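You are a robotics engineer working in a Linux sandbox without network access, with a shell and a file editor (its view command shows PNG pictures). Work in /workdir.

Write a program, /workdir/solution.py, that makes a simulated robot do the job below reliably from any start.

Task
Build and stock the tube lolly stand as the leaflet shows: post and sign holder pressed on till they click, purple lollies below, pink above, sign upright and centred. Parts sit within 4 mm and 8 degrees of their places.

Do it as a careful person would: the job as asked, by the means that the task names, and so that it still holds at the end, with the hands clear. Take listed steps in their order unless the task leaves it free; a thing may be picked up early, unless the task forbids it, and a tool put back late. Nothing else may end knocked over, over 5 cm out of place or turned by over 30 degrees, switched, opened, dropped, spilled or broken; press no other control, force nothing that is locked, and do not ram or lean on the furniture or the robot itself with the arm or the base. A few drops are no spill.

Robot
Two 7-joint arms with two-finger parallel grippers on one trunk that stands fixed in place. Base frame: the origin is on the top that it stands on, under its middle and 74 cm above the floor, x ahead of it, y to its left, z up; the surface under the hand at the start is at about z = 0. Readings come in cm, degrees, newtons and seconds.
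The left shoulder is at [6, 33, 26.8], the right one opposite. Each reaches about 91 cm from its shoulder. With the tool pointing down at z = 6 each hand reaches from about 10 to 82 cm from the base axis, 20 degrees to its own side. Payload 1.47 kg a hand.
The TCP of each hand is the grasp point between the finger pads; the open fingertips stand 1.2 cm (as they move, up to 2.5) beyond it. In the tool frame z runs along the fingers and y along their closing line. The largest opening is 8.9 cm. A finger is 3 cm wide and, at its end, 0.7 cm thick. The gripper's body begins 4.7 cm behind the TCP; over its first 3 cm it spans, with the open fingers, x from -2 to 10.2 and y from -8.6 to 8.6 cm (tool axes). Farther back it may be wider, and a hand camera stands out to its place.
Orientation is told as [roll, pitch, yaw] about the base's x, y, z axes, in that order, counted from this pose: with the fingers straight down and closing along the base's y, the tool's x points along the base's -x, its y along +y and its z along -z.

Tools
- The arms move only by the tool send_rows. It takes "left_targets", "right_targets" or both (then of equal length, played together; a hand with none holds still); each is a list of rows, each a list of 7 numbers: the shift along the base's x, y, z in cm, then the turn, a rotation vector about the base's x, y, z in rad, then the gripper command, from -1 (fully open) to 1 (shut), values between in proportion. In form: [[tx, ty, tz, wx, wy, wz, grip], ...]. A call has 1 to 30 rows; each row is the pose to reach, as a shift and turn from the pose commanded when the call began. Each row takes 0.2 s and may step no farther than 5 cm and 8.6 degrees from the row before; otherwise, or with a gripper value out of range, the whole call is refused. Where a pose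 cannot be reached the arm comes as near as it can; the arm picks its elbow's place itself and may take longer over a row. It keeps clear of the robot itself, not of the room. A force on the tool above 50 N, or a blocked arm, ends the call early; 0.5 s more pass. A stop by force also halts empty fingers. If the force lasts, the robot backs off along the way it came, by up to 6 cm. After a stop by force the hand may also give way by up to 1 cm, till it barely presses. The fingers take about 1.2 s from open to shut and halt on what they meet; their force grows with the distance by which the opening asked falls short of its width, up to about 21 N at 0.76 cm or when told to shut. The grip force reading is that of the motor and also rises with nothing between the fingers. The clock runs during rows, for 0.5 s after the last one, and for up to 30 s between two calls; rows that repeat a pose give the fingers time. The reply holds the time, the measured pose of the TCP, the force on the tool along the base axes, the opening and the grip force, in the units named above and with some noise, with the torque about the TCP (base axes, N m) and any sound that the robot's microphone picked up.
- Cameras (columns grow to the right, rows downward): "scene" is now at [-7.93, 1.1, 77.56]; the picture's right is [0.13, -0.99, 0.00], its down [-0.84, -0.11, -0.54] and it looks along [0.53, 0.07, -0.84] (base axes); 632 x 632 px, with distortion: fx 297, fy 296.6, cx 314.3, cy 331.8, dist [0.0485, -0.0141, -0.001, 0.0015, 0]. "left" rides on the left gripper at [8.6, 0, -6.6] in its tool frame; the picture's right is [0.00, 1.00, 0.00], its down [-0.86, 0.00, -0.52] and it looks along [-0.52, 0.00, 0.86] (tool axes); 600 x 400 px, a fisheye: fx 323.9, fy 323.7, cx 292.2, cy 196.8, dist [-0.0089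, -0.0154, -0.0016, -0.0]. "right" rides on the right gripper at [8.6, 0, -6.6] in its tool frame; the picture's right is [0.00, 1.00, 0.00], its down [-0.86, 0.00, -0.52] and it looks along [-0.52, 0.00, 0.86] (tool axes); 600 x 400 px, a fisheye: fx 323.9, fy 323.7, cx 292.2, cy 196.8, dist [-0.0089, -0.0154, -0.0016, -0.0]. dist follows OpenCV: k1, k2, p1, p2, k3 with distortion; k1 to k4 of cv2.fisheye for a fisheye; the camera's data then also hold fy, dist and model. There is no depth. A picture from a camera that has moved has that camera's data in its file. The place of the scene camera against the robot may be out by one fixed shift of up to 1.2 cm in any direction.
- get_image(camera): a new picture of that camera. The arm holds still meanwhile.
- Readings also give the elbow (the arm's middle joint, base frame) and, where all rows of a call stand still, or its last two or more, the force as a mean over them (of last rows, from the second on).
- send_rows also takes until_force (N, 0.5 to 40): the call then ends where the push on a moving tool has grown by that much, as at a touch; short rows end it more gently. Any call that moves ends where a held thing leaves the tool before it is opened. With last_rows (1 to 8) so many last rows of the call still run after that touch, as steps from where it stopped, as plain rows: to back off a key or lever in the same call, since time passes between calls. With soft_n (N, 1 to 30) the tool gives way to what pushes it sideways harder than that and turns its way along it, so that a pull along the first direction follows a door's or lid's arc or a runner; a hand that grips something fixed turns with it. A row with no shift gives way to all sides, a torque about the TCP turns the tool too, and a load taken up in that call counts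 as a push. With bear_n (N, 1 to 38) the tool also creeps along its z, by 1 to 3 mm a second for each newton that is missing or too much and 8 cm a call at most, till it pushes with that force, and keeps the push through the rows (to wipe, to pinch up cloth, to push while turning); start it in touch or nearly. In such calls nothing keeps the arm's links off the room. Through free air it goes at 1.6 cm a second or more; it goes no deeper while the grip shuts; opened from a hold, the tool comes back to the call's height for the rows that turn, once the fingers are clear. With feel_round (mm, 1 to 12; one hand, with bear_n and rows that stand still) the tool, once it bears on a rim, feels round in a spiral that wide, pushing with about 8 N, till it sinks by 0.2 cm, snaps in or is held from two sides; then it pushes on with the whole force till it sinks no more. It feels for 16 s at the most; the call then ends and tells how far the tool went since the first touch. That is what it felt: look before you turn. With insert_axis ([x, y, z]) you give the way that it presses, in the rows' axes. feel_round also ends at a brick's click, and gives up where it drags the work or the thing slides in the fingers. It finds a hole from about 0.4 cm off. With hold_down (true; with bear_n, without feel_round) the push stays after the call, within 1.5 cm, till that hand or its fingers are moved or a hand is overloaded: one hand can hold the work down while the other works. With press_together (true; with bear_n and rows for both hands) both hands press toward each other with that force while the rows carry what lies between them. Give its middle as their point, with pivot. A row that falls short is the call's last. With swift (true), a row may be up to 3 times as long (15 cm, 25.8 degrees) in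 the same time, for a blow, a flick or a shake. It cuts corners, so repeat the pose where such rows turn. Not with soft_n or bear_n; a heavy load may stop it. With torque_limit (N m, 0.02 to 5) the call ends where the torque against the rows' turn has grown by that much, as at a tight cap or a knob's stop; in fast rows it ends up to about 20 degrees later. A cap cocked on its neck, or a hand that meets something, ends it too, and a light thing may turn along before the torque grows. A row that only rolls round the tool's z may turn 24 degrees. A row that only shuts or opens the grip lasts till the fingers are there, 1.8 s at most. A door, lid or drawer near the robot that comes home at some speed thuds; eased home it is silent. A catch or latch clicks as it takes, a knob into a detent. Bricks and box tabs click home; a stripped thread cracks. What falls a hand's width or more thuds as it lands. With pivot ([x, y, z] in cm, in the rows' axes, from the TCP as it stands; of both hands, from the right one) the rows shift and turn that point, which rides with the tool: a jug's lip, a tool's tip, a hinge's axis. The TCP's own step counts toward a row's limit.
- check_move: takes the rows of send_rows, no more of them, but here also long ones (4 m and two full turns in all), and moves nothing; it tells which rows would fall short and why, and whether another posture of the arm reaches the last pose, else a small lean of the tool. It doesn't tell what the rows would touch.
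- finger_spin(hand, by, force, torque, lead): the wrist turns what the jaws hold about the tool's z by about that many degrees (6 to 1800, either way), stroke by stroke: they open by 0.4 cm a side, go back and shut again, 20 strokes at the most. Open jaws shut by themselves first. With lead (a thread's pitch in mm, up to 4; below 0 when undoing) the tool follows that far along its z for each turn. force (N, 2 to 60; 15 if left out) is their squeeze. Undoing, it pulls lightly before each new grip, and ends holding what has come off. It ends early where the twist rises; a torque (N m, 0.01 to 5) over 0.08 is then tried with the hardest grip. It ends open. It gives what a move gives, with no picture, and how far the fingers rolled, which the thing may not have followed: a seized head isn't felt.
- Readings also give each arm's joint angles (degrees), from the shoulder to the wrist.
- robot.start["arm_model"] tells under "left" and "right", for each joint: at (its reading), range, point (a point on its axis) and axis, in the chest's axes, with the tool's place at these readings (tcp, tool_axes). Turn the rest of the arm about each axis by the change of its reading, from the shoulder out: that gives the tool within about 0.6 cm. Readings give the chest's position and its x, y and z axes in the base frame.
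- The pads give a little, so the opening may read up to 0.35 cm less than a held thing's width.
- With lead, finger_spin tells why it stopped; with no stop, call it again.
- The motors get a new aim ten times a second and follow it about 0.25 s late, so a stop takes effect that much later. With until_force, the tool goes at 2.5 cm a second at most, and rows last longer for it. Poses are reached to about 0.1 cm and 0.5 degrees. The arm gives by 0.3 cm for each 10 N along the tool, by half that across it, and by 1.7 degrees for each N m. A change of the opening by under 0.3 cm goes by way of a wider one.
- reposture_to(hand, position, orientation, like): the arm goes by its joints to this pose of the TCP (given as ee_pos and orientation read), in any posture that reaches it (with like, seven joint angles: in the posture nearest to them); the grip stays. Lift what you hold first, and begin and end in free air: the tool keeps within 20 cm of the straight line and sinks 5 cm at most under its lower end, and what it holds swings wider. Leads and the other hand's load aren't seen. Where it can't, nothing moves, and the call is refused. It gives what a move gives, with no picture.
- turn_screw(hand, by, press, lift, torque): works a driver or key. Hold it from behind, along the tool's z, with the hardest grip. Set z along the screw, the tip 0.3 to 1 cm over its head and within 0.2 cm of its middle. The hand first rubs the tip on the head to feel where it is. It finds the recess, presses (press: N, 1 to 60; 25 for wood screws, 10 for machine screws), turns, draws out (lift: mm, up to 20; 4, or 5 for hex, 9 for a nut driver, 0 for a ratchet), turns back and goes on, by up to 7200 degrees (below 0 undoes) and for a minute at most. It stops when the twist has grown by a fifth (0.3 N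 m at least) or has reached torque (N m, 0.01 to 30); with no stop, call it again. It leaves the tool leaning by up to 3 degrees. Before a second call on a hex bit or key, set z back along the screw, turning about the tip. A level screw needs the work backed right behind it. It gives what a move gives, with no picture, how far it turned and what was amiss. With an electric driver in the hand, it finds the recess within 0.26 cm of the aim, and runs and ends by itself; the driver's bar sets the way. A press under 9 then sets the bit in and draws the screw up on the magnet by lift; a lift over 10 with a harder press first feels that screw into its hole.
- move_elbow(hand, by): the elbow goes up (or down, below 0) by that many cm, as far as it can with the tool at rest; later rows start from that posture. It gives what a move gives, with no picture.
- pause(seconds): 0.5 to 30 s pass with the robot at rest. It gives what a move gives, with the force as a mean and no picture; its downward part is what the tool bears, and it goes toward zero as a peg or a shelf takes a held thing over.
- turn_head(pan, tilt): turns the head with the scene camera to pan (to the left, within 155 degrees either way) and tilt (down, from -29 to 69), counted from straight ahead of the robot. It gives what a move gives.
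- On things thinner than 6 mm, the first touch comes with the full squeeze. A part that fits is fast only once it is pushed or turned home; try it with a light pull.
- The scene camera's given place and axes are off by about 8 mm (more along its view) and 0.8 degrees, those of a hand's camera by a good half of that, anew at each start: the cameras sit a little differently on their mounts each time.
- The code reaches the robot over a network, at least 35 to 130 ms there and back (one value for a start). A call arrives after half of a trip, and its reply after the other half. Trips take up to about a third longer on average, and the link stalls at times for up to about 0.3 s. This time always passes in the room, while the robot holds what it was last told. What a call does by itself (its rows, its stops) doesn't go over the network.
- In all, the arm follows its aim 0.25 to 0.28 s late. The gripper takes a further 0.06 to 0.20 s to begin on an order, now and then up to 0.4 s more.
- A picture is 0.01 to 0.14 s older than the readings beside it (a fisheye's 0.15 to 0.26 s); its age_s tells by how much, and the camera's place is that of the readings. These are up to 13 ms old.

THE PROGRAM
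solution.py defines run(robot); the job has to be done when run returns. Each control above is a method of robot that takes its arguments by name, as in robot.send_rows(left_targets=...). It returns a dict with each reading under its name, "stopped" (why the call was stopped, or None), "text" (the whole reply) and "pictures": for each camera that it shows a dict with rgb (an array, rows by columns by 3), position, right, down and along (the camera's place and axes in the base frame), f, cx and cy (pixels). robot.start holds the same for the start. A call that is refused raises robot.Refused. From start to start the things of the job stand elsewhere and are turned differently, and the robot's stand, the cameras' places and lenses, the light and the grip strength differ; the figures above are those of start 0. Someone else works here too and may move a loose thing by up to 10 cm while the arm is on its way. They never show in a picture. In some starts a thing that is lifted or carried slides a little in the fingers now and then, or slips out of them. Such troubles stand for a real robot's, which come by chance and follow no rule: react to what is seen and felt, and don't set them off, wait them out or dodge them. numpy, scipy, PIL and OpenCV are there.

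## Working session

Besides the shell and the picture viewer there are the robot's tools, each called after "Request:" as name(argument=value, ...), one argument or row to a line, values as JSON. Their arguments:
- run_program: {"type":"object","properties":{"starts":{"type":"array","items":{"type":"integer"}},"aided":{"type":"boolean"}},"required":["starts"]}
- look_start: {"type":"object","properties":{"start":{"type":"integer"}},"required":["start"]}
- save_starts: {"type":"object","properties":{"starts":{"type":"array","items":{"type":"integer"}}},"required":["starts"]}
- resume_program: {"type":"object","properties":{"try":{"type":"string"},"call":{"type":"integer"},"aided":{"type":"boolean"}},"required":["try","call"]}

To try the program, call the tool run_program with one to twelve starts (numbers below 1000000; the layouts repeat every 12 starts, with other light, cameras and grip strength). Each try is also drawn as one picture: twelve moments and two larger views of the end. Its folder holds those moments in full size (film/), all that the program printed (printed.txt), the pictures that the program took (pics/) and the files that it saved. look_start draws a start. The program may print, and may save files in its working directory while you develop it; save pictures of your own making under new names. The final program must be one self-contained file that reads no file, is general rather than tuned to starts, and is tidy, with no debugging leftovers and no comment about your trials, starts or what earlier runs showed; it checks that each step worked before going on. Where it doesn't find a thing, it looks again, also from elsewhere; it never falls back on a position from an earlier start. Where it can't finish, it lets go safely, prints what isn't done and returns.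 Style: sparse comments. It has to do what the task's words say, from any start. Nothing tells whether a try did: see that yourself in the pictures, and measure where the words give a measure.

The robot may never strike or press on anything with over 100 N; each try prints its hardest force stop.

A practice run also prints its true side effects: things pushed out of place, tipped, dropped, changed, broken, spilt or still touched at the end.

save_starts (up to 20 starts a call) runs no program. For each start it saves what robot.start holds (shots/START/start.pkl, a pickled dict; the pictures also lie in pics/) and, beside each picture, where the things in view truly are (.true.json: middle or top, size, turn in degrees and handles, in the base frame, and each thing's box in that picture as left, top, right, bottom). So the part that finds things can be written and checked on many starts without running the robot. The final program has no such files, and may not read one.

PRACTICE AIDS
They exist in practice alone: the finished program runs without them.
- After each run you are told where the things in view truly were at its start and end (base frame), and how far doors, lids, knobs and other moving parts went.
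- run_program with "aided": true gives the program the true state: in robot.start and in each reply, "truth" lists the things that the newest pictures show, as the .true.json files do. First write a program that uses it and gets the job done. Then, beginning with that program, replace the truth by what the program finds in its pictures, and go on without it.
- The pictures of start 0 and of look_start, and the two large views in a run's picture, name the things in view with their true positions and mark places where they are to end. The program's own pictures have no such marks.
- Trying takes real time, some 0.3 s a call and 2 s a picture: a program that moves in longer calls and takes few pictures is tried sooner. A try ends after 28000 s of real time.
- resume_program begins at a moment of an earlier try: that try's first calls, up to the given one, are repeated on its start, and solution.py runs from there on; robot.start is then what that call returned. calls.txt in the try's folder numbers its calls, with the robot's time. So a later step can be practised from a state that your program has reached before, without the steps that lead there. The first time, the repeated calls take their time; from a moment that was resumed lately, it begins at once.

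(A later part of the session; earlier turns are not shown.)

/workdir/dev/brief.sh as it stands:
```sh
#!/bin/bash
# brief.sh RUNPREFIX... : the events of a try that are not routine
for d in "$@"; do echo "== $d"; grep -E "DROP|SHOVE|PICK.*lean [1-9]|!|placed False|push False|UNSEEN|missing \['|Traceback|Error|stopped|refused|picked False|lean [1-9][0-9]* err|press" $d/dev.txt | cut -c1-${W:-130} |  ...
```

```bash
cd /workdir && wc -l src/*.py && ls runs | tail -25 && cat build.sh && dev/brief.sh runs/043_start106
```

```text
   114 src/a2_solid.py
    89 src/a_geom.py
    66 src/b_parts.py
   272 src/c_vision.py
   219 src/c_zsearch.py
   122 src/d_motion.py
   368 src/e_arm.py
   160 src/f_plan.py
   551 src/g_job.py
  1961 total
040_start87
040_start88
040_start89
040_start90
040_start91
041_start92
041_start93
042_start100
042_start101
042_start102
042_start103
042_start94
042_start95
042_start96
042_start97
042_start98
042_start99
043_start104
043_start105
043_start106
043_start107
043_start108
043_start109
043_start110
043_start115
#!/bin/bash
# build.sh [extra files...]
cd /workdir
cat src/a_geom.py src/a2_solid.py $(ls src/[b-z]*.py) "$@" > solution.py
python3 -m py_compile solution.py && wc -l solution.py
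== runs/043_start106
  70   [reposture_to ['heard: thud', 'stopped (left hand): the held thing left the tool']]
  71   ! place the purple slipped out of the fingers
 113       purple  [50.85 25.28  1.07] lean 90 err[-0.06  0.01 -0.01  0.   -0.24]
 154   ! place the purple part does not show in its place
 200 DROP purple [23.89 25.46 14.28]
 258       purple  [21.92 21.53  1.07] lean 88 err[-0.02 -0.02  0.09  0.   -1.7 ]
 258 PICK purple left [50.85 25.28  1.07] lean 90 cost 7.4 pitch 60
 294 PICK purple left [21.92 21.53  1.07] lean 88 cost 18.2 pitch 120
 315    placed False  err[ 0.29  0.09  3.53  0.   -0.63] sup [0.81 0.8  0.77] n150
 332       purple  [40.08 33.05 37.61] lean 120 err[-0.05  0.15  0.11  0.   -1.  ]
 332    placed False  err[-0.05  0.15  0.21  0.   -1.  ] sup [0.63 0.7  0.88 0.89 0.88] n277
 350    placed False  err[ 0.05  0.15  0.21  0.   -2.  ] sup [0.85 0.85 0.83 0.89] n228
 368       purple  [40.08 33.05 37.61] lean 120 err[ 0.05  0.15  0.21  0.   -3.  ]
 368    placed False  err[ 0.05  0.15  0.21  0.   -3.  ] sup [0.85 0.8  0.61 0.89 0.86] n279
 388    placed False  err[ 0.05  0.25  0.31  0.   -3.  ] sup [0.78 0.89 0.9  0.89 0.93] n285
 407    placed False  err[ 0.05  0.25  0.31  0.   -4.  ] sup [0.83 0.88 0.91 0.92 0.89] n303
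 422       purple  [40.08 33.05 37.61] lean 120 err[ 0.05  0.25  0.31  0.   -4.  ]
 422    placed False  err[ 0.15  0.25  0.41  0.   -4.  ] sup [0.72 0.69 0.87 0.87 0.91] n278
 437    placed False  err[ 0.15  0.25  0.41  0.   -5.  ] sup [0.72 0.67 0.87 0.87 0.92] n277
 455       purple  [40.08 33.05 37.61] lean 120 err[ 0.15  0.25  0.41  0.   -5.  ]
 455    placed False  err[ 0.15  0.25  0.51  0.   -6.  ] sup [0.84 0.91 0.79 0.89] n228
 473    placed False  err[ 0.25  0.35  0.51  0.   -6.  ] sup [0.79 0.76 0.84 0.89 0.88] n280
 474   [send_rows ['heard: thud, thud', 'stopped in row 1 (left hand): the held thing left the tool']]
```

```bash
cd /workdir && cat src/g_job.py
```

```text
# ---------------------------------------------------------------- the job

# The leaflet's steps: the part, what it goes on, its places there, and how deep it enters.
STEPS = [("purple", "foot", [(*cup, 1.8) for cup in FOOT_CUPS], 1.4),
         ("post", "foot", [(0, 0, 2.0)], 1.8),
         ("tier", "foot", [(0, 0, 12.6)], 4.05),
         ("holder", "foot", [(0, 0, 15.06)], 1.6),
         ("pink", "tier", [(*cup, 0.4) for cup in TIER_CUPS], 1.4),
         ("sign", "foot", [(0, 0, 21.35)], 1.5)]
SNAP_ON = ("post", "holder")
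HOME_DEPTH = {"post": 1.8, "sign": 1.4}

# Views that cover the table: the spot looked at, and the camera's yaw, pitch and distance.
OUTLOOKS = {
    "left": [((24, 38, 0), 180, 5, 46), ((14, 46, 0), -140, 8, 44), ((40, 42, 0), -90, 12, 46), ((46, 16, 5), 20, 0, 46),
             ((38, 8, 0), -90, 5, 48), ((14, 15, 0), -130, 5, 46), ((22, 8, 0), 180, 5, 46)],
    "right": [((22, -32, 0), 180, 5, 46), ((40, -38, 0), -90, 0, 46), ((46, -12, 5), -20, 0, 46), ((36, -8, 0), 90, 5, 48),
              ((14, -16, 0), 165, -8, 50), ((22, -4, 0), 180, 5, 46)]}


class Seat:
    """A place for a part on another part, its base, or else on the table."""

    def __init__(self, table, kind, base, place, entry):
        self.table, self.kind, self.base, self.place, self.entry = table, kind, base, place, entry

    @property
    def pose(self):
        return self.table.one(self.base).pose @ self.place if self.base else self.place

    def holds(self, pose):
        return np.linalg.norm(apply(self.pose, 4 * UP) - apply(pose, 4 * UP)) < 0.33 and lean_of(pose) < 6


class Job:
    PATIENCE = 10  # failed tries at one part

    def __init__(self, robot):
        self.link, self.table, self.homes, self.missing = Link(robot), Table(), {}, {}
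        self.calibrated, self.centred, self.misses = False, False, 0
        self.arms = [Arm(self.link, hand, self.table) for hand in HANDS]
        self.arms[0].other, self.arms[1].other = self.arms[::-1]
        self.seats = [Seat(self.table, kind, base, frame(place), entry) for kind, base, places, entry in STEPS for place in places]

    def empty_seats(self):
        return [s for s in self.seats if all(p.seat is not s for p in self.table.parts)]

    def work(self):
        """Look, build, and look again, after a setback as at the end."""
        for _ in range(24):
            try:
                self.take_stock(self.survey())
                if self.missing and self.misses < 3:
                    raise Setback(f"the {' and the '.join(self.missing)} could not be found")
                if self.centred and not self.empty_seats():
                    return
                while self.misses < self.PATIENCE and (seats := self.empty_seats()):
                    self.centred = False
                    filled = self.fill([s for s in seats if s.kind == seats[0].kind])
                    self.misses = 0 if filled else self.misses + 1
                if not self.empty_seats():
                    self.centre_sign()
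            except (Setback, ValueError, cv2.error) as why:  # a fit without usable edges is a setback too
                print(f"Setback: {why}.")
                self.misses += 1
            if self.misses >= self.PATIENCE:
                return

    # ------------------------------------------------------------ looking

    def survey(self):
        """Pictures by each empty hand: the whole table, the next seat and where things went astray. From other sides after a miss."""
        swing, views = (0, 0, 30, -30, 55, -55)[self.misses % 6], []
        astray = [p for p in self.table.parts if p.lost] + sum(self.missing.values(), [])
        spots = [((*p.pose[:2, 3], 3), side) for p in astray[:2] for side in (-45, 45)]
        spots += [(apply(s.pose, middle_of(s.kind)), 0) for s in self.empty_seats()[:1] if self.calibrated and self.table.all(s.base)]
        for arm in sorted(self.arms, key=lambda a: a.tool[2, 3]):
            arm.park()
        for arm in [a for a in self.arms if not a.held] or self.arms:
            for spot, yaw, pitch, distance in OUTLOOKS[arm.hand]:
                if any(arm.try_travel(viewpoint(spot, y, pitch, distance), 1.0) for y in (yaw + swing, yaw)):
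                    views.append(arm.look())
                    views[-1].learn_table()
            inward = -90 if arm.hand == "left" else 90
            for spot, side in spots:
                wishes = [(abs(off) / 30 + abs(pitch + 25) / 20 + far / 10, inward + side + swing + off, pitch, 28 + far)
                          for off in range(-90, 91, 15) for pitch in (0, -15, -25) for far in (0, 6, 14)]
                if take_viewpoint(arm, np.array(spot), wishes, [p for p in self.table.parts if gap(p.pose, frame(spot))[0] < 8]):
                    views.append(arm.look())
            arm.park()
        if not self.calibrated:
            self.table.bounds[:2] = [table_edge(views, side) or bound for side, bound in zip((-1, 1), self.table.bounds)]
        return views

    def searches(self, views):
        """One on the table, and one on the tier once that is up."""
        tiers = [tier.pose[:3, 3] for tier in self.table.all("tier") if tier.seat]
        return [Search(views, (-10, self.table.bounds[0]), (70, self.table.bounds[1])),
                *(Search(views, at[:2] - 11, at[:2] + 11, at[2] + 0.4) for at in tiers)]

    def take_stock(self, views):
        """Confirm each part in its seat or where it was, and search for the rest."""
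        table = self.table
        if not self.calibrated:
            self.calibrate_roughly(views)
        searches = self.searches(views)
        for kind, count in STOCK.items():
            old = [p for p in table.all(kind) if all(p is not arm.held for arm in self.arms)]
            table.parts = [p for p in table.parts if p not in old]
            for part in self.confirmed(searches[0], kind, old):
                if len(table.all(kind)) < count and all(differ(kind, part.pose, p.pose, 1.5, 180) for p in table.all(kind)):
                    table.parts.append(part)
            places = searches if kind in GRIPS else searches[:1]
            while len(table.all(kind)) < count and (fits := [fit for s in places if (fit := s.find(kind, table.solids()))]):
                table.parts.append(Part(kind, max(fits, key=lambda f: f.merit).pose))
            gone = [p for p in old if all(differ(kind, p.pose, q.pose, 1.5, 180) for q in table.all(kind))]
            gone += self.missing.pop(kind, [])
            if len(table.all(kind)) < count:
                self.missing[kind] = gone
            if kind == "foot" and old and table.all(kind):
                table.move(old[0], table.one(kind).pose)
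            if kind in ("sign", "block"):
                self.note_homes()
        if not self.calibrated:
            self.calibrate_closely(views)

    def note_homes(self):
        """A loose post or sign that stands in its block or rest can be put back there. Elsewhere the post stands lower or higher."""
        table = self.table
        for part in [p for p in table.parts if p.kind in HOME_DEPTH and not p.seat and lean_of(p.pose) < 1 and p.pose[2, 3] < 1]:
            if part.kind == "sign":
                table.parts = [p for p in table.parts if p.kind != "rest"] + [Part("rest", shifted(part.pose, -0.6 * UP))]
            elif table.all("block"):
                part.pose = shifted(part.pose, (floor_under(np.r_[part.pose[:2, 3], 1.7], table.solids([part])) - part.pose[2, 3]) * UP)
            if 0.5 < part.pose[2, 3] < 1:
                self.homes[part.kind] = Seat(table, part.kind, None, part.pose, HOME_DEPTH[part.kind])

    def confirmed(self, search, kind, old):
        """The parts of a kind that the views show in seats, or where they last were."""
        others, waiting = self.table.solids(), {s.kind for s in self.empty_seats() if s.kind != kind}
        for index, seat in enumerate(self.seats):
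            was = next((p for p in old if p.seat is seat), None)
            due = all(earlier.kind not in waiting for earlier in self.seats[:index])
            if seat.kind == kind and self.table.all(seat.base) and (was or due):
                pose = was.pose if was else seat.pose
                views = search.views_of(kind, pose)
                fit = views and fit_seated(views, kind, pose, others)
                if was and (kind in (*SNAP_ON, "tier") or not fit or fit.count < 25):
                    yield was
                elif was and fit.support > 0.15 and (kind == "sign" or seat.holds(news(fit, views, was, others))):
                    yield was
                elif fit and fit.support > 0.3:
                    yield Part(kind, fit.pose, seat if kind not in SNAP_ON and seat.holds(fit.pose) else None)
        for part in old:
            if not part.seat and not part.lost:
                views = search.views_of(kind, part.pose)
                fit = views and refit(views, kind, part.pose, others)
                if fit and fit.support > 0.3:
                    yield Part(kind, news(fit, views, part, others))
                elif not fit or fit.count < 25:
                    yield part

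    def calibrate_roughly(self, views):
        """The round plates of the foot and the tier tell how the cameras sit on their mounts."""
        search, plates = self.searches(views)[0], []
        for kind in ("foot", "tier"):
            share = search.share("teal", [s for plate in plates for s in plate.solids()])
            plates += [Part(kind + " plate", pose) for _, pose in search.guesses(kind, share, rests(kind, False), 1)]
        if len(plates) < 2:
            raise Setback("the foot and the tier were not both seen")
        calibrate(views, plates, (14, 8, 4))
        self.table.parts = [p for p in self.table.parts if p.kind != "unseen"]

    def calibrate_closely(self, views):
        foot, views = self.table.one("foot"), list(views)
        for arm in self.arms:
            for yaw in (0, 90, 180, 270):
                wishes = [(abs(swing) / 30 + abs(pitch - 5) / 20 + far / 5, yaw + swing, pitch, 22 + far)
                          for swing in (-30, -15, 0, 15, 30) for pitch in (-10, 5, 20) for far in (0, 5)]
                if take_viewpoint(arm, foot.pose[:3, 3] + 2 * UP, wishes, [foot]):
                    views.append(arm.look())
            arm.park()
        plates = [foot, *self.table.all("tier")]
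        calibrate(views, plates, (6, 3, 2), self.table.solids(plates))
        self.calibrated = True

    def sight_stand(self, views):
        """Refit the foot and the tier on it. A stand that is not where it was is a setback."""
        astray = []
        for base in self.table.all("foot") + [tier for tier in self.table.all("tier") if tier.seat]:
            others = self.table.solids([base])
            fit = fit_part(views, base.kind, base.pose, (0.25, 0.25, 0, 0, 0, 2), (8, 4, 2), others)
            if fit.support > 0.25:
                self.table.move(base, news(fit, views, base, others))
            astray.append(fit.support <= 0.25 and fit.count > 25)
        if all(astray):
            raise Setback("the stand is not where it was")

    def sight_hold(self, arm, views):
        """Refit how a part sits in the fingers, where it may have slid or swung. False if it does not show there."""
        part, others = arm.held, self.table.solids([arm.held])
        pads, kind, doubt = arm.tool @ frame((0, 0, fingertip(arm.width) - 1.2)), part.kind, (0.2, 0.03, 0.3, 0.3, 4, 0.3)
        if kind in LOLLIES and lean_of(part.pose) < 30:
            pads, kind, doubt = frame(pads[:3, 3], part.pose[:3, :3]), "held " + kind, (0.08, 0.03, 0.3, 0.3, 1.2, 0.3)

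        def fit_from(slide, swing, aside=0):
            pose = pads @ frame((aside, 0, 0), turn("y", swing)) @ inverse(pads) @ part.pose @ frame((0, 0, -slide))
            fit = fit_part(views, kind, pose, doubt, (8, 4, 2), others, pads)
            fit.merit = fit.support - 0.07 * bool(slide or swing or aside)
            return fit

        fits = [fit_from(*start) for start in ((0, 0), (0.5, 0), (1.1, 0), (0, -7), (0, 7))]
        if max(f.merit for f in fits) < 0.32:
            fits += [fit_from(*start) for start in itertools.product((-0.7, 0, 0.8, 1.7), (-15, 0, 15), (-1.6, -0.8, 0, 0.8, 1.6))]
        fit = max(fits, key=lambda f: f.merit)
        if fit.merit > 0.2:
            part.pose, arm.hold = fit.pose, inverse(arm.tool) @ fit.pose
        return fit.merit > 0.2 or fits[0].count < 25

    def call_witness(self, arm, seat):
        """The other hand comes to watch from the side, if it can, and best with the base as the background."""
        spot = seat.pose[:3, 3] + (seat.entry + 0.7) * UP
        facing = np.degrees(np.arctan2(arm.tool[1, 1], arm.tool[0, 1]))
        inward = unit(seat.pose[:2, :2] @ -seat.place[:2, 3]) * (seat.kind in LOLLIES)
        wishes = [(abs(wrap(yaw - facing, 180)) / 30 + abs(pitch + 15) / 30 + far / 10 - inward @ turn("z", yaw)[:2, 0],
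                   yaw, pitch, 22 + far) for yaw in range(0, 360, 15) for pitch in (0, -15, -25) for far in (0, 6, 12)]
        return take_viewpoint(arm.other, spot, wishes, [arm.held])

    # ------------------------------------------------------------ handling

    def fill(self, seats):
        """Bring one part to one of these seats. False if it only came a step nearer."""
        kind = seats[0].kind
        arm = min((a for a in self.arms if a.held), key=lambda a: a.held.kind != kind, default=None)
        if not arm:
            loose = [p for p in self.table.all(kind) if not p.seat]
            if kind in SNAP_ON and any(self.press_on(part, seats[0]) for part in loose):
                return True
            grasp = self.plan(loose, seats)
            if not grasp and any(self.shove(part) for part in loose):
                return False
            grasp = grasp or self.lift_obstacle(loose) and self.plan(loose, seats)
            if not grasp:
                raise Setback(f"no way was found to grasp the {kind} part" if loose else f"no {kind} part was found")
            if not self.pick(grasp):
                return False
            arm = grasp.arm
        if arm.held.kind == kind and self.place(arm, seats):
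            return True
        if not self.place(arm, self.spare_seats(arm.held)):
            raise Setback(f"the {arm.held.kind} part could not be put down")
        return False

    def plan(self, parts, seats):
        """The best grasp that gets one of the parts into a seat, or else to where it can be taken anew."""
        arms, best = [a for a in self.arms if not a.held], None
        for direct in (True, False):
            for part in parts:
                if goals := [s.pose for s in (seats if direct else self.spare_seats(part))]:
                    best = plan_grasp(arms, part, goals, self.nearby(part.kind), best.total if best else np.inf) or best
            if best:
                break
        return best

    def shove(self, part):
        """Push a lying part out of a tight place. False if there is no way to."""
        if part.kind not in LYING_GRIPS or lean_of(part.pose) < 60 or not (plan := plan_shove(self.arms, part)):
            return False
        _, arm, start, shift = plan
        arm.other.make_way(start)
        arm.shunned.append(start)
        arm.open_to(0)
        if arm.travel(backed(start, 7)):
            arm.reach(backed(start, 4), within=0.2)
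            if not arm.glide(start, 0.5, until_force=3):
                arm.glide(shifted(start, shift), 0.5, until_force=4)
                part.pose = shifted(part.pose, unit(shift) * max(gap(arm.tool, start)[0] - 0.6, 0))
                arm.glide(shifted(arm.tool, -0.5 * unit(shift)))
            arm.reach(backed(arm.tool, 7), 1.5, 0.5)
        return True

    def lift_obstacle(self, parts):
        """One hand lifts a loose neighbour that leaves the other no room to grasp."""
        loose = [p for p in self.table.parts if p.kind in GRIPS and not p.seat and not p.lost]
        pairs = [(gap(part.pose, obstacle.pose)[0], part, obstacle) for part in parts for obstacle in loose if obstacle is not part]
        for _, part, obstacle in sorted(pairs, key=lambda p: p[0])[:4]:
            obstacle.lost = True
            freed = [plan_grasp([arm.other], part, [part.pose]) for arm in self.arms]
            obstacle.lost = False
            lifts = [(lift.total + grasp.total, lift) for arm, grasp in zip(self.arms, freed)
                     if grasp and (lift := plan_grasp([arm], obstacle, [obstacle.pose]))]
            if lifts:
                lift = min(lifts, key=lambda option: option[0])[1]
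                lifted = self.pick(lift)
                lift.arm.park()
                return lifted
        return False

    def nearby(self, kind):
        """What comes between the fingers as a part goes on."""
        return self.table.all("post") if kind == "tier" else []

    def spare_seats(self, part):
        """Where a part can be put down to be taken anew: where it came from, or standing or lying in the clear."""
        kind, others = part.kind, self.table.solids([a.held for a in self.arms])
        seats, outline = [self.homes[kind]] if kind in self.homes else [], outline_points(kind)
        attitudes = [] if kind in HOME_DEPTH else [turn("z", yaw) for yaw in ((0,) if kind in LOLLIES else (0, 90))]
        if kind in LYING_GRIPS and lean_of(part.pose) > 30:
            level = turn("y", 90) @ axes_along(part.pose[:3, 2], -UP).T @ part.pose[:3, :3]
            attitudes += [turn("z", yaw) @ level for yaw in range(0, 360, 60)]
        spots = np.mgrid[20:48:2, -40:44:2, 1:2].reshape(3, -1).T.astype(float)
        merit = np.minimum(distance_to(others, spots), 10) - np.linalg.norm(spots - (32, 0, 1), axis=1) / 15
        for _ in range(3):
            spot = spots[merit.argmax()]
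            merit[np.linalg.norm(spots - spot, axis=1) < 10] = -np.inf
            for rotation in attitudes:
                points = outline @ rotation.T
                pose = frame((*(spot - points.mean(0))[:2], -points[:, 2].min()), rotation)
                if distance_to(others, apply(pose, outline)).min() > 2:
                    seats.append(Seat(self.table, kind, None, pose, 0.0))
        goals = [s.pose for s in self.empty_seats() if s.kind == kind and self.table.all(s.base)]
        return [s for s in seats if goals and any(better_grasps(self.arms, Part(kind, s.pose), goals, self.nearby(kind), 7))] or seats

    def pick(self, grasp):
        """False if the grasp has to be planned anew, as there is no way to it or a closer look tells against it."""
        arm, part = grasp.arm, grasp.part
        aim = grasp.source @ grasp.pose
        arm.other.make_way(aim)
        arm.shunned.append(aim)  # till it has worked
        arm.open_to(grasp.opening)
        views = []
        for side in (-1, 1) if part.kind in ("sign", *SNAP_ON) or lean_of(part.pose) > 1 else ():
            if any(arm.try_travel(aim @ frame((0, side * y, -z)), 1.0, room=1.0) for y, z in ((6, 9), (6, 14), (3, 9))):
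                views.append(arm.look())
        if not arm.travel(backed(aim, 7)):
            return False
        views.append(arm.look())
        others = self.table.solids([part])
        if part.kind == "post":
            fit = best_spin(views, part.kind, grasp.source, others)
        else:
            near, far = (refit(views, part.kind, grasp.source, others, 0.5, reaches) for reaches in ((5, 3, 2), (16, 8, 4, 2)))
            fit = far if far.support > 1.1 * near.support else near
        if fit.support < 0.25 or fit.each[-1] < 0.2 and part.kind != "sign":
            part.lost = True
            raise Setback(f"the {part.kind} part is not where it was")
        part.pose, aim = fit.pose, fit.pose @ grasp.pose
        if np.isinf(pose_costs(arm, [aim], grasp.width, grasp.opening, [part])[0]) and differ(part.kind, fit.pose, grasp.source, 0.3, 4):
            arm.shunned.pop()
            return False
        short = arm.shortfall(aim)
        if short > (0.8 if part.kind in LOLLIES and lean_of(part.pose) < 30 else 0.3):
            return False
        aim = backed(aim, 1.2 * short)
        try:
            self.seize(grasp, aim)
        except Setback:
            arm.open_to(grasp.opening)
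            arm.glide(backed(aim, 7))
            raise
        arm.shunned.pop()
        return True

    @staticmethod
    def seize(grasp, aim):
        arm, part = grasp.arm, grasp.part
        arm.reach(backed(aim, 4), within=0.2)
        if not arm.glide(aim, 0.5, until_force=4):
            arm.reach(aim, 0.5, 0.2, until_force=4)
        elif gap(arm.tool, aim)[0] < 0.5:
            arm.glide(backed(arm.tool, 0.15))
        else:
            raise Setback(f"the fingers met something on their way to the {part.kind} part")
        arm.shut()
        if abs(arm.width - grasp.width) > 0.4 or arm.width < 0.05:
            raise Setback(f"the fingers shut to {arm.width:.1f} cm on the {part.kind} part")
        planned, seen = inverse(grasp.pose), inverse(arm.tool) @ part.pose
        arm.take(part, shifted(planned, (seen - planned)[:3, 3] * (1, 0, 1)))
        if arm.glide(shifted(arm.tool, 3.5 * UP), 0.5, until_force=10):
            raise Setback(f"the {part.kind} part did not come free")

    def place(self, arm, seats):
        """Put the held part into the seat that suits the hold best. False if none suits or it does not go in."""
        part, snaps = arm.held, self.link.snaps

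        def aim(height):
            return shifted(seat.pose @ likeness @ inverse(arm.hold), height * UP)

        near = self.nearby(part.kind)
        for _ in range(4):
            choices = [(*best_turn(arm, part.kind, [s.pose], inverse(arm.hold), arm.width, arm.width + 0.8, near), s) for s in seats]
            cost, pose, seat = min(choices, key=lambda c: c[0], default=(np.inf, None, None))
            if np.isinf(cost):
                return False
            likeness = inverse(seat.pose) @ pose
            headroom = arm.tool_gap(aim(seat.entry + 2.0), arm.hand_balls(), near)[0] > 0.2
            arm.shunned.append(aim(0))  # till the way there has proved free
            if arm.travel(aim(seat.entry + (2.0 if headroom else 0.7))):
                arm.shunned.pop()
                break
        else:
            return False
        watchers = [arm] + [arm.other] * (not arm.other.held and self.call_witness(arm, seat))
        for _ in range(5):
            self.line_up(arm, seat, watchers, aim)
            if self.push_home(arm, seat, watchers):
                break
            arm.glide(shifted(arm.tool, (seat.pose[2, 3] + seat.entry + 1.0 - part.pose[2, 3]) * UP), 0.5)
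        else:
            return False
        arm.open_to(arm.width + (0.6 if part.kind == "tier" else 0.9))
        part.pose, part.seat = seat.pose @ likeness, seat if seat in self.seats else None
        arm.reach(backed(arm.tool, 6), 1.5, 0.5)
        if part.seat and part.kind in SNAP_ON:
            if self.link.snaps == snaps:
                part.seat = None
                if not self.press_on(part, seat):
                    raise Setback(f"the {part.kind} did not click")
        elif part.seat:
            views, others = [a.look() for a in watchers], self.table.solids([part])
            fit = fit_seated(views, part.kind, part.pose, others)
            pose = news(fit, views, part, others)
            if fit.support < 0.2 and fit.count > 25 or part.kind in LOLLIES and not seat.holds(pose):
                part.seat = None
                raise Setback(f"the {part.kind} part does not show in its place")
            if part.kind == "tier":
                part.pose = pose
        return True

    def centre_sign(self):
        """The sign is loose in its slot: measure it from all sides, and pinch it upright and to the middle if it is off."""
        sign, holder = self.table.one("sign"), self.table.one("holder")
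        sign.pose = sign.seat.pose
        middle, facing = apply(sign.pose, 4.5 * UP), yaw_of(sign.pose) + 90
        for _ in range(3):
            views = []
            for arm in sorted(self.arms, key=lambda a: gap(a.tool, sign.pose)[0]):
                for side in (-40, 40):
                    wishes = [(abs(swing) / 15 + abs(pitch + 15) / 30 + far / 10, facing + back + side + swing, pitch, 24 + far)
                              for back in (0, 180) for swing in (-15, 0, 15) for pitch in (0, -15, -25) for far in (0, 6)]
                    if take_viewpoint(arm, middle, wishes, [sign]):
                        views.append(arm.look())
                arm.park()
            fit = views and fit_part(views, "sign", sign.pose, (0.3, 0.15, 0.1, 3, 1, 2), (8, 4, 2), self.table.solids([sign]))
            if not fit or fit.support < 0.25:
                raise Setback("the sign could not be measured")
            slot = fit_part(views, "holder", holder.pose, (0.15, 0.15, 0.1, 0, 0, 0), (4, 2), self.table.solids([holder])).pose
            off = apply(inverse(shifted(sign.pose, (slot - holder.pose)[:3, 3])) @ fit.pose, 4.5 * UP)[:2]
            if np.linalg.norm(off * (1, 0.8)) < 0.16 or not (grasp := plan_grasp(self.arms, sign, [sign.pose])):
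                break
            arm, grip = grasp.arm, grasp.source @ grasp.pose
            arm.open_to(grasp.opening)
            if not arm.travel(backed(grip, 7)):
                break
            arm.reach(shifted(grip, off[0] * sign.pose[:3, 0]), 0.5, 0.1, until_force=4)
            arm.shut()
            arm.reach(grip, 0.1, 0.1, until_force=4)
            arm.open_to(grasp.opening)
            arm.reach(backed(grip, 6), 1.5, 0.5)
        self.centred = True

    def line_up(self, arm, seat, watchers, aim):
        """Bring the held part just above its seat, till a look no longer changes the aim much."""
        for _ in range(3):
            place, hold = aim(0) @ arm.hold, arm.hold
            views = [a.look() for a in watchers]
            if seat.base:
                self.sight_stand(views)
            self.sight_hold(arm, views)
            goal = aim(seat.entry + 0.5)
            for _ in range(3):
                miss = (goal @ arm.hold - arm.held.pose)[:3, 3]
                if np.linalg.norm(miss * (1, 1, 0.5)) > 0.13 or gap(arm.tool, goal)[1] > 1:
                    if stopped := arm.glide(goal, 0.6, **({"until_force": 4} if miss[2] < -0.5 else {})):
                        raise Setback(f"the {arm.held.kind} part met something: {stopped}")
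            if gap(place, aim(0) @ arm.hold)[0] < 0.35 and gap(hold, arm.hold)[0] < 0.35:
                return

    def push_home(self, arm, seat, watchers):
        """Feel for the opening and, once the part has entered, press it home."""
        part, snaps = arm.held, self.link.snaps
        snap_on = part.kind in SNAP_ON and seat in self.seats

        def height():
            return part.pose[2, 3] - seat.pose[2, 3]

        def sink(rows):
            before = height()
            arm.bear(4, rows)
            if 0.15 < height() < before - 0.1:
                sink(8)

        if not seat.entry:
            arm.bear(2, 12)
            return height() < 0.8
        sink(5 + int(6 * seat.entry))
        if height() > (seat.entry - 0.5 if snap_on else 0.45):
            arm.bear(8 if snap_on else 4, 3, feel_round=5)
            sink(8)
        if not snap_on:
            return height() < 0.6
        for force in (15, 22):
            if height() < seat.entry - 0.1 and (self.link.snaps == snaps or force == 15):
                arm.bear(force, 10)
        if self.link.snaps > snaps:
            return True
        seen = height() < 0.8 and self.sight_hold(arm, [a.look() for a in watchers])
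        return seen and height() < 0.8 and np.linalg.norm((part.pose - seat.pose)[:2, 3]) < 0.4

    def press_on(self, part, seat):
        """Press with shut fingers on a part that stands loose in its seat. It is home if it clicks or is that low already."""
        off = (part.pose - seat.pose)[:3, 3]
        if np.linalg.norm(off[:2]) > 0.5 or abs(off[2]) > seat.entry or lean_of(part.pose) > 8:
            return False
        top = outline_points(part.kind)[:, 2].max() + fingertip(0)
        over, places = frame((top + 1.5) * UP, tool_axes(0)), [part.pose, part.pose @ upright(0, 0, 0, 90)]
        options = [(*best_turn(a, part.kind, places, over, 0, 2, [part]), a) for a in self.arms if not a.held]
        cost, pose, arm = min(options, key=lambda option: option[0])
        arm.open_to(2)
        if np.isinf(cost) or not arm.travel(shifted(pose @ over, 3 * UP)):
            return False
        snaps = self.link.snaps
        arm.shut()
        arm.glide(shifted(pose @ over, -2.5 * UP), 0.5, until_force=4)
        if abs(arm.tool[2, 3] - top - seat.pose[2, 3] - seat.entry / 2) < seat.entry / 2 + 0.4:
            arm.bear(25, 12)
            if self.link.snaps > snaps or abs(arm.tool[2, 3] - top - seat.pose[2, 3]) < 0.3:
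                part.pose, part.seat = seat.pose, seat
        arm.reach(shifted(pose @ over, 3 * UP), within=0.5)
        return bool(part.seat)

    def finish(self):
        """Leave nothing in the fingers and the hands clear, and tell what is not done."""
        for arm in self.arms:
            try:
                if arm.held and not self.place(arm, self.spare_seats(arm.held)):
                    arm.glide(shifted(arm.tool, -arm.tool[2, 3] * UP), 0.5, until_force=3)
                    arm.open_to(arm.width + 1.0)
                arm.park()
            except Setback as why:
                print(f"Could not clear the {arm.hand} hand, as {why}.")
        left = [seat.kind for seat in self.empty_seats()] + ["centring the sign"] * (not self.centred)
        print("Not done: " + ", ".join(left) if left else "The stand is built and stocked.")


def run(robot):
    job = Job(robot)
    job.work()
    job.finish()
```

```bash
cd /workdir && cat src/a_geom.py src/a2_solid.py src/b_parts.py
```

```text
"""Builds and stocks the tube lolly stand in the leaflet's order. Lengths in cm, base frame."""
import functools
import itertools
import re
import time

import cv2
import numpy as np
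from scipy.spatial.distance import cdist
from scipy.spatial.transform import Rotation

HANDS = ("left", "right")
UP = np.array([0.0, 0.0, 1.0])
TOOL_DOWN = np.diag([-1.0, 1.0, -1.0])


# ---------------------------------------------------------------- geometry

def unit(v):
    return v / np.maximum(np.linalg.norm(v, axis=-1, keepdims=True), 1e-9)


def turn(axis, degrees):
    c, s = np.cos(np.radians(degrees)), np.sin(np.radians(degrees))
    i, j = {"x": (1, 2), "y": (2, 0), "z": (0, 1)}[axis]
    m = np.eye(3)
    m[i, i], m[i, j], m[j, i], m[j, j] = c, -s, s, c
    return m


def frame(position=(0, 0, 0), rotation=None):
    m = np.eye(4)
    m[:3, 3] = position
    if rotation is not None:
        m[:3, :3] = rotation
    return m


def upright(x, y, z, yaw=0.0):
    return frame((x, y, z), turn("z", yaw))


def twist(v):
    """Frame from a shift and a rotation vector in degrees."""
    return frame(v[:3], cv2.Rodrigues(np.radians(np.asarray(v[3:], float)))[0])


def inverse(m):
    return np.linalg.inv(m)


def apply(m, points):
    return np.asarray(points, float) @ m[:3, :3].T + m[:3, 3]


def shifted(m, by):
    return frame(m[:3, 3] + np.asarray(by, float), m[:3, :3])


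def backed(m, by):
    return m @ frame((0, 0, -by))


def rotvec(rotation):
    return Rotation.from_matrix(rotation).as_rotvec()


def yaw_of(m):
    return np.degrees(np.arctan2(m[1, 0], m[0, 0]))


def lean_of(m):
    return np.degrees(np.arccos(np.clip(m[2, 2], -1, 1)))


def wrap(angle, period=360.0):
    return (angle + period / 2) % period - period / 2


def gap(a, b):
    """Distance and angle between two frames."""
    return (np.linalg.norm(a[:3, 3] - b[:3, 3]),
            np.degrees(np.linalg.norm(rotvec(a[:3, :3] @ b[:3, :3].T))))


def between(a, b, t):
    w = rotvec(b[:3, :3] @ a[:3, :3].T)
    return frame(a[:3, 3] + t * (b[:3, 3] - a[:3, 3]), cv2.Rodrigues(w * t)[0] @ a[:3, :3])



def axes_along(z, towards_x=(1.0, 0.013, 0.007)):
    z = unit(np.asarray(z, float))
    y = unit(np.cross(z, towards_x))
    return np.column_stack([np.cross(y, z), y, z])


def line_points(middle, axis, half, spacing):
    """Rows of point, tangent and point again along a straight edge."""
    reach = half - 0.12
    steps = np.linspace(-reach, reach, 2 + int(2 * reach / spacing) if reach > 0.05 else 0)[:, None]
    tangent = np.eye(3)[axis] + 0 * steps
    return np.stack([middle + steps * tangent, tangent, middle + steps * tangent], 1)


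@functools.cache
def fixed_edges(half, round_, bevel, spacing):
    if not round_:
        return np.vstack([line_points(np.insert(signs, axis, 0) * half, axis, half[axis], spacing)
                          for axis in range(3) for signs in itertools.product((-1, 1), repeat=2)])
    angle = np.linspace(0, 2 * np.pi, max(16, int(2 * np.pi * half[0] / spacing)), endpoint=False)
    out = np.c_[np.cos(angle), np.sin(angle), 0 * angle]
    rims = [(half[0] * out + end * half[2] * UP, bevel * (end > 0) * (out + UP)) for end in (-1, 1)]
    return np.vstack([np.stack([rim, np.cross(UP, out), rim - cut], 1) for rim, cut in rims])


class Solid:
    """A box, or a cylinder about its own z whose top may be bevelled."""

    def __init__(self, pose, half, round_=False, paint=None, bevel=0.0):
        self.centre, self.axes = pose[:3, 3], pose[:3, :3]
        self.pose, self.half, self.round, self.paint, self.bevel = pose, np.asarray(half, float), round_, paint, bevel

    def moved(self, m):
        return Solid(m @ self.pose, self.half, self.round, self.paint, self.bevel)

    def local(self, points):
        return (points - self.centre) @ self.axes

    def distance(self, points):
        p = np.abs(self.local(points)).T
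        d = np.array([np.hypot(p[0], p[1]) - self.half[0], p[2] - self.half[2]] if self.round else
                     [p[i] - self.half[i] for i in range(3)])
        return (np.sqrt((np.maximum(d, 0) ** 2).sum(0)) + np.minimum(d.max(0), 0)).T

    def hit(self, eye, rays, slack=0.0):
        """Range at which rays meet the solid, inf where they miss."""
        o, d, half = self.local(eye), self.axes.T @ rays.T + 1e-9, self.half + slack
        middle, span = -o[:, None] / d, np.abs(half[:, None] / d)
        if self.round:
            level = d[0] ** 2 + d[1] ** 2
            middle[:2] = -(o[:2] @ d[:2]) / level
            chord = middle[0] ** 2 - (o[:2] @ o[:2] - half[0] ** 2) / level
            span[:2] = np.sign(chord) * np.sqrt(np.abs(chord))
        enter, leave = (middle - span).max(0), (middle + span).min(0)
        return np.where((enter < leave) & (leave > 0), enter, np.inf)

    def upness(self, points):
        """Upward part of the surface's normal at points on it."""
        p = self.local(points)
        face = (np.abs(p) - self.half).argmax(1)
        normal = np.eye(3)[face] * np.sign(p)
        if self.round:
            side = np.hypot(p[:, 0], p[:, 1]) - self.half[0] > np.abs(p[:, 2]) - self.half[2]
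            normal = np.where(side[:, None], unit(p * (1, 1, 0)), np.sign(p) * UP)
        return normal @ self.axes[2]

    def edges(self, eye, spacing):
        """Points and tangents along the edges and the outline, and the points as a bevel leaves them."""
        rows, o = [fixed_edges(tuple(self.half), self.round, self.bevel, spacing)], self.local(eye)
        if self.round and np.hypot(o[0], o[1]) > self.half[0]:
            for side in (-1, 1):
                a = np.arctan2(o[1], o[0]) + side * np.arccos(self.half[0] / np.hypot(o[0], o[1]))
                rows.append(line_points(self.half[0] * np.array([np.cos(a), np.sin(a), 0]), 2, self.half[2], spacing))
        rows = np.vstack(rows) @ self.axes.T
        return rows[:, 0] + self.centre, rows[:, 1], rows[:, 2] + self.centre


def box(length, width, bottom, top, paint=None, x=0.0, y=0.0):
    return Solid(frame((x, y, (bottom + top) / 2)), (length / 2, width / 2, (top - bottom) / 2), False, paint)


def cylinder(radius, bottom, top, paint=None, x=0.0, y=0.0, bevel=0.0):
    return Solid(frame((x, y, (bottom + top) / 2)), (radius, radius, (top - bottom) / 2), True, paint, bevel)


def rod(a, b, radius):
    a, b = np.asarray(a, float), np.asarray(b, float)
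    return Solid(frame((a + b) / 2, axes_along(b - a)), (radius, radius, np.linalg.norm(b - a) / 2), True)


def distance_to(solids, points):
    return np.min([np.full(len(points), np.inf), *(s.distance(points) for s in solids)], 0)


def in_line(solids, eye, rays):
    """The solids that the rays come near."""
    if not solids or not len(rays):
        return []
    towards = np.array([s.centre for s in solids]) - eye
    sizes = np.linalg.norm([s.half for s in solids], axis=1) + 0.3
    along = np.maximum((towards @ rays.T).max(1), 0)
    return [s for s, near in zip(solids, (towards ** 2).sum(1) - along ** 2 < sizes ** 2) if near]


def first_hit(solids, eye, rays):
    """Index of the solid that each ray meets first (-1 for none), and how far the surface there faces up."""
    ranges = np.array([s.hit(eye, rays) for s in solids])
    index, upness = np.where(np.isfinite(ranges.min(0)), ranges.argmin(0), -1), np.zeros(len(rays))
    for i in set(index) - {-1}:
        rows = index == i
        upness[rows] = solids[i].upness(eye + rays[rows] * ranges[i, rows, None])
    return index, upness

# ---------------------------------------------------------------- the things

LOLLIES = ("purple", "pink")
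FIXTURES = ("leaflet", "tray", "block")
STOCK = {"leaflet": 1, "foot": 1, "tier": 1, "post": 1, "sign": 1, "tray": 2, "block": 1, "purple": 4, "pink": 4, "holder": 1}
FOOT_CUPS = [6.6 * turn("z", a)[:2, 0] for a in (0, 90, 180, 270)]
TIER_CUPS = [4.1 * turn("z", a)[:2, 0] for a in (45, 135, 225, 315)]


def cups(places, bottom, top):
    return [s for x, y in places
            for s in (cylinder(1.41, bottom, top, "teal", x, y), cylinder(1.2, top, top + 0.004, "hole", x, y))]


def lolly(colour, wrapper=None):
    return [cylinder(1.07, 5.25, 8.0, colour, bevel=0.07), cylinder(1.07, 0.0, 5.25, wrapper)]


SHAPES = {
    "foot": [cylinder(8.5, 0, 1.8, "teal"), box(2.64, 2.23, 1.8, 3.8, "teal"), box(1.68, 1.18, 3.8, 3.804, "hole")]
    + cups(FOOT_CUPS, 1.8, 3.2),
    "tier": [cylinder(5.66, 0, 0.4, "teal"), box(2.46, 2.05, 0.4, 2.4, "teal"), box(1.34, 0.88, 2.4, 2.404, "hole")]
    + cups(TIER_CUPS, 0.4, 1.8),
    "post": [box(1.6, 1.1, 0, 1.8, "teal"), cylinder(1.2, 1.8, 2.7, "teal"), cylinder(1.03, 2.7, 10.3, "teal"),
             cylinder(1.3, 10.3, 10.6, "teal"), box(1.25, 0.83, 10.6, 14.65, "teal")],
    "holder": [box(2.0, 1.6, 0, 1.97, "cream"), cylinder(0.6, 1.97, 5.8, "cream"), box(4.0, 1.18, 5.8, 7.8, "cream")],
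    "sign": [box(11, 0.004, *span, "teal", y=y) for span in ((4.02, 9), (0, 2.0)) for y in (-0.15, 0.15)] + [box(11, 0.296, 0, 9)],
    "purple": lolly("purple"),
    "pink": lolly("pink"),
    "leaflet": [Solid(frame((7.0, 0, 13.3), turn("y", 27.8)), (0.15, 21, 15), False, "paper")],
    "tray": [box(13.75, 13.75, 0, 0.4, "wood")]
    + [box(13.75, 0.4, 0.4, 2.2, "wood", y=6.68).moved(upright(0, 0, 0, yaw)) for yaw in (0, 90, 180, 270)],
    "block": [box(13, 6, 0, 0.8, "wood"), box(3.7, 3.3, 0.8, 2.6, "wood", x=-3.5), box(1.2, 0.8, 0.8, 2.3, "wood", x=3.5)],
    "rest": [box(8, 5, 0, 0.6, "wood"), box(8, 2.0, 0.6, 2.0, "wood")],
    "unseen": [box(200, 200, 0, 17), box(60, 200, 0, 27, x=76)],
}
SHAPES |= {kind + " plate": SHAPES[kind][:1] for kind in ("foot", "tier")} | {"held " + kind: lolly(kind, "any") for kind in LOLLIES}


@functools.cache
def outline_points(kind):
    points = np.vstack([s.edges(np.array([40.0, 3, 5]), 1.5)[0] for s in SHAPES[kind] if s.paint != "hole"])
    return points[np.unique(np.round(points / 0.8), axis=0, return_index=True)[1]]


class Part:
    def __init__(self, kind, pose, seat=None):
        self.kind, self.pose, self.seat, self.lost = kind, pose, seat, False

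    def solids(self):
        return [s.moved(self.pose) for s in SHAPES[self.kind] if s.paint != "hole"]


TRUNK = [cylinder(4.8, 0, 5.5), cylinder(3.6, 5.5, 9), box(17.5, 5.4, 8.6, 11, x=-1.9),
         rod((-1, 0, 10), (-13, 0, 70), 2.0), box(14, 16, 66, 86, x=-10)]


def finger_solids(tool, width):
    tip, half = fingertip(width), width / 2
    return [s.moved(tool) for side in (-1, 1) for s in (
        box(3.1, 0.7, tip - 4.3, tip, y=side * (half + 0.35)),
        box(2.0, 0.6, tip - 4.3, tip - 1.0, y=side * (half + 1.0)),
        box(2.8, 2.0, tip - 5.6, tip - 3.7, y=side * (half + 1.0)),
        box(2.8, 5.0, -6.5, tip - 4.9, y=side * (half + 2.5)))]
```

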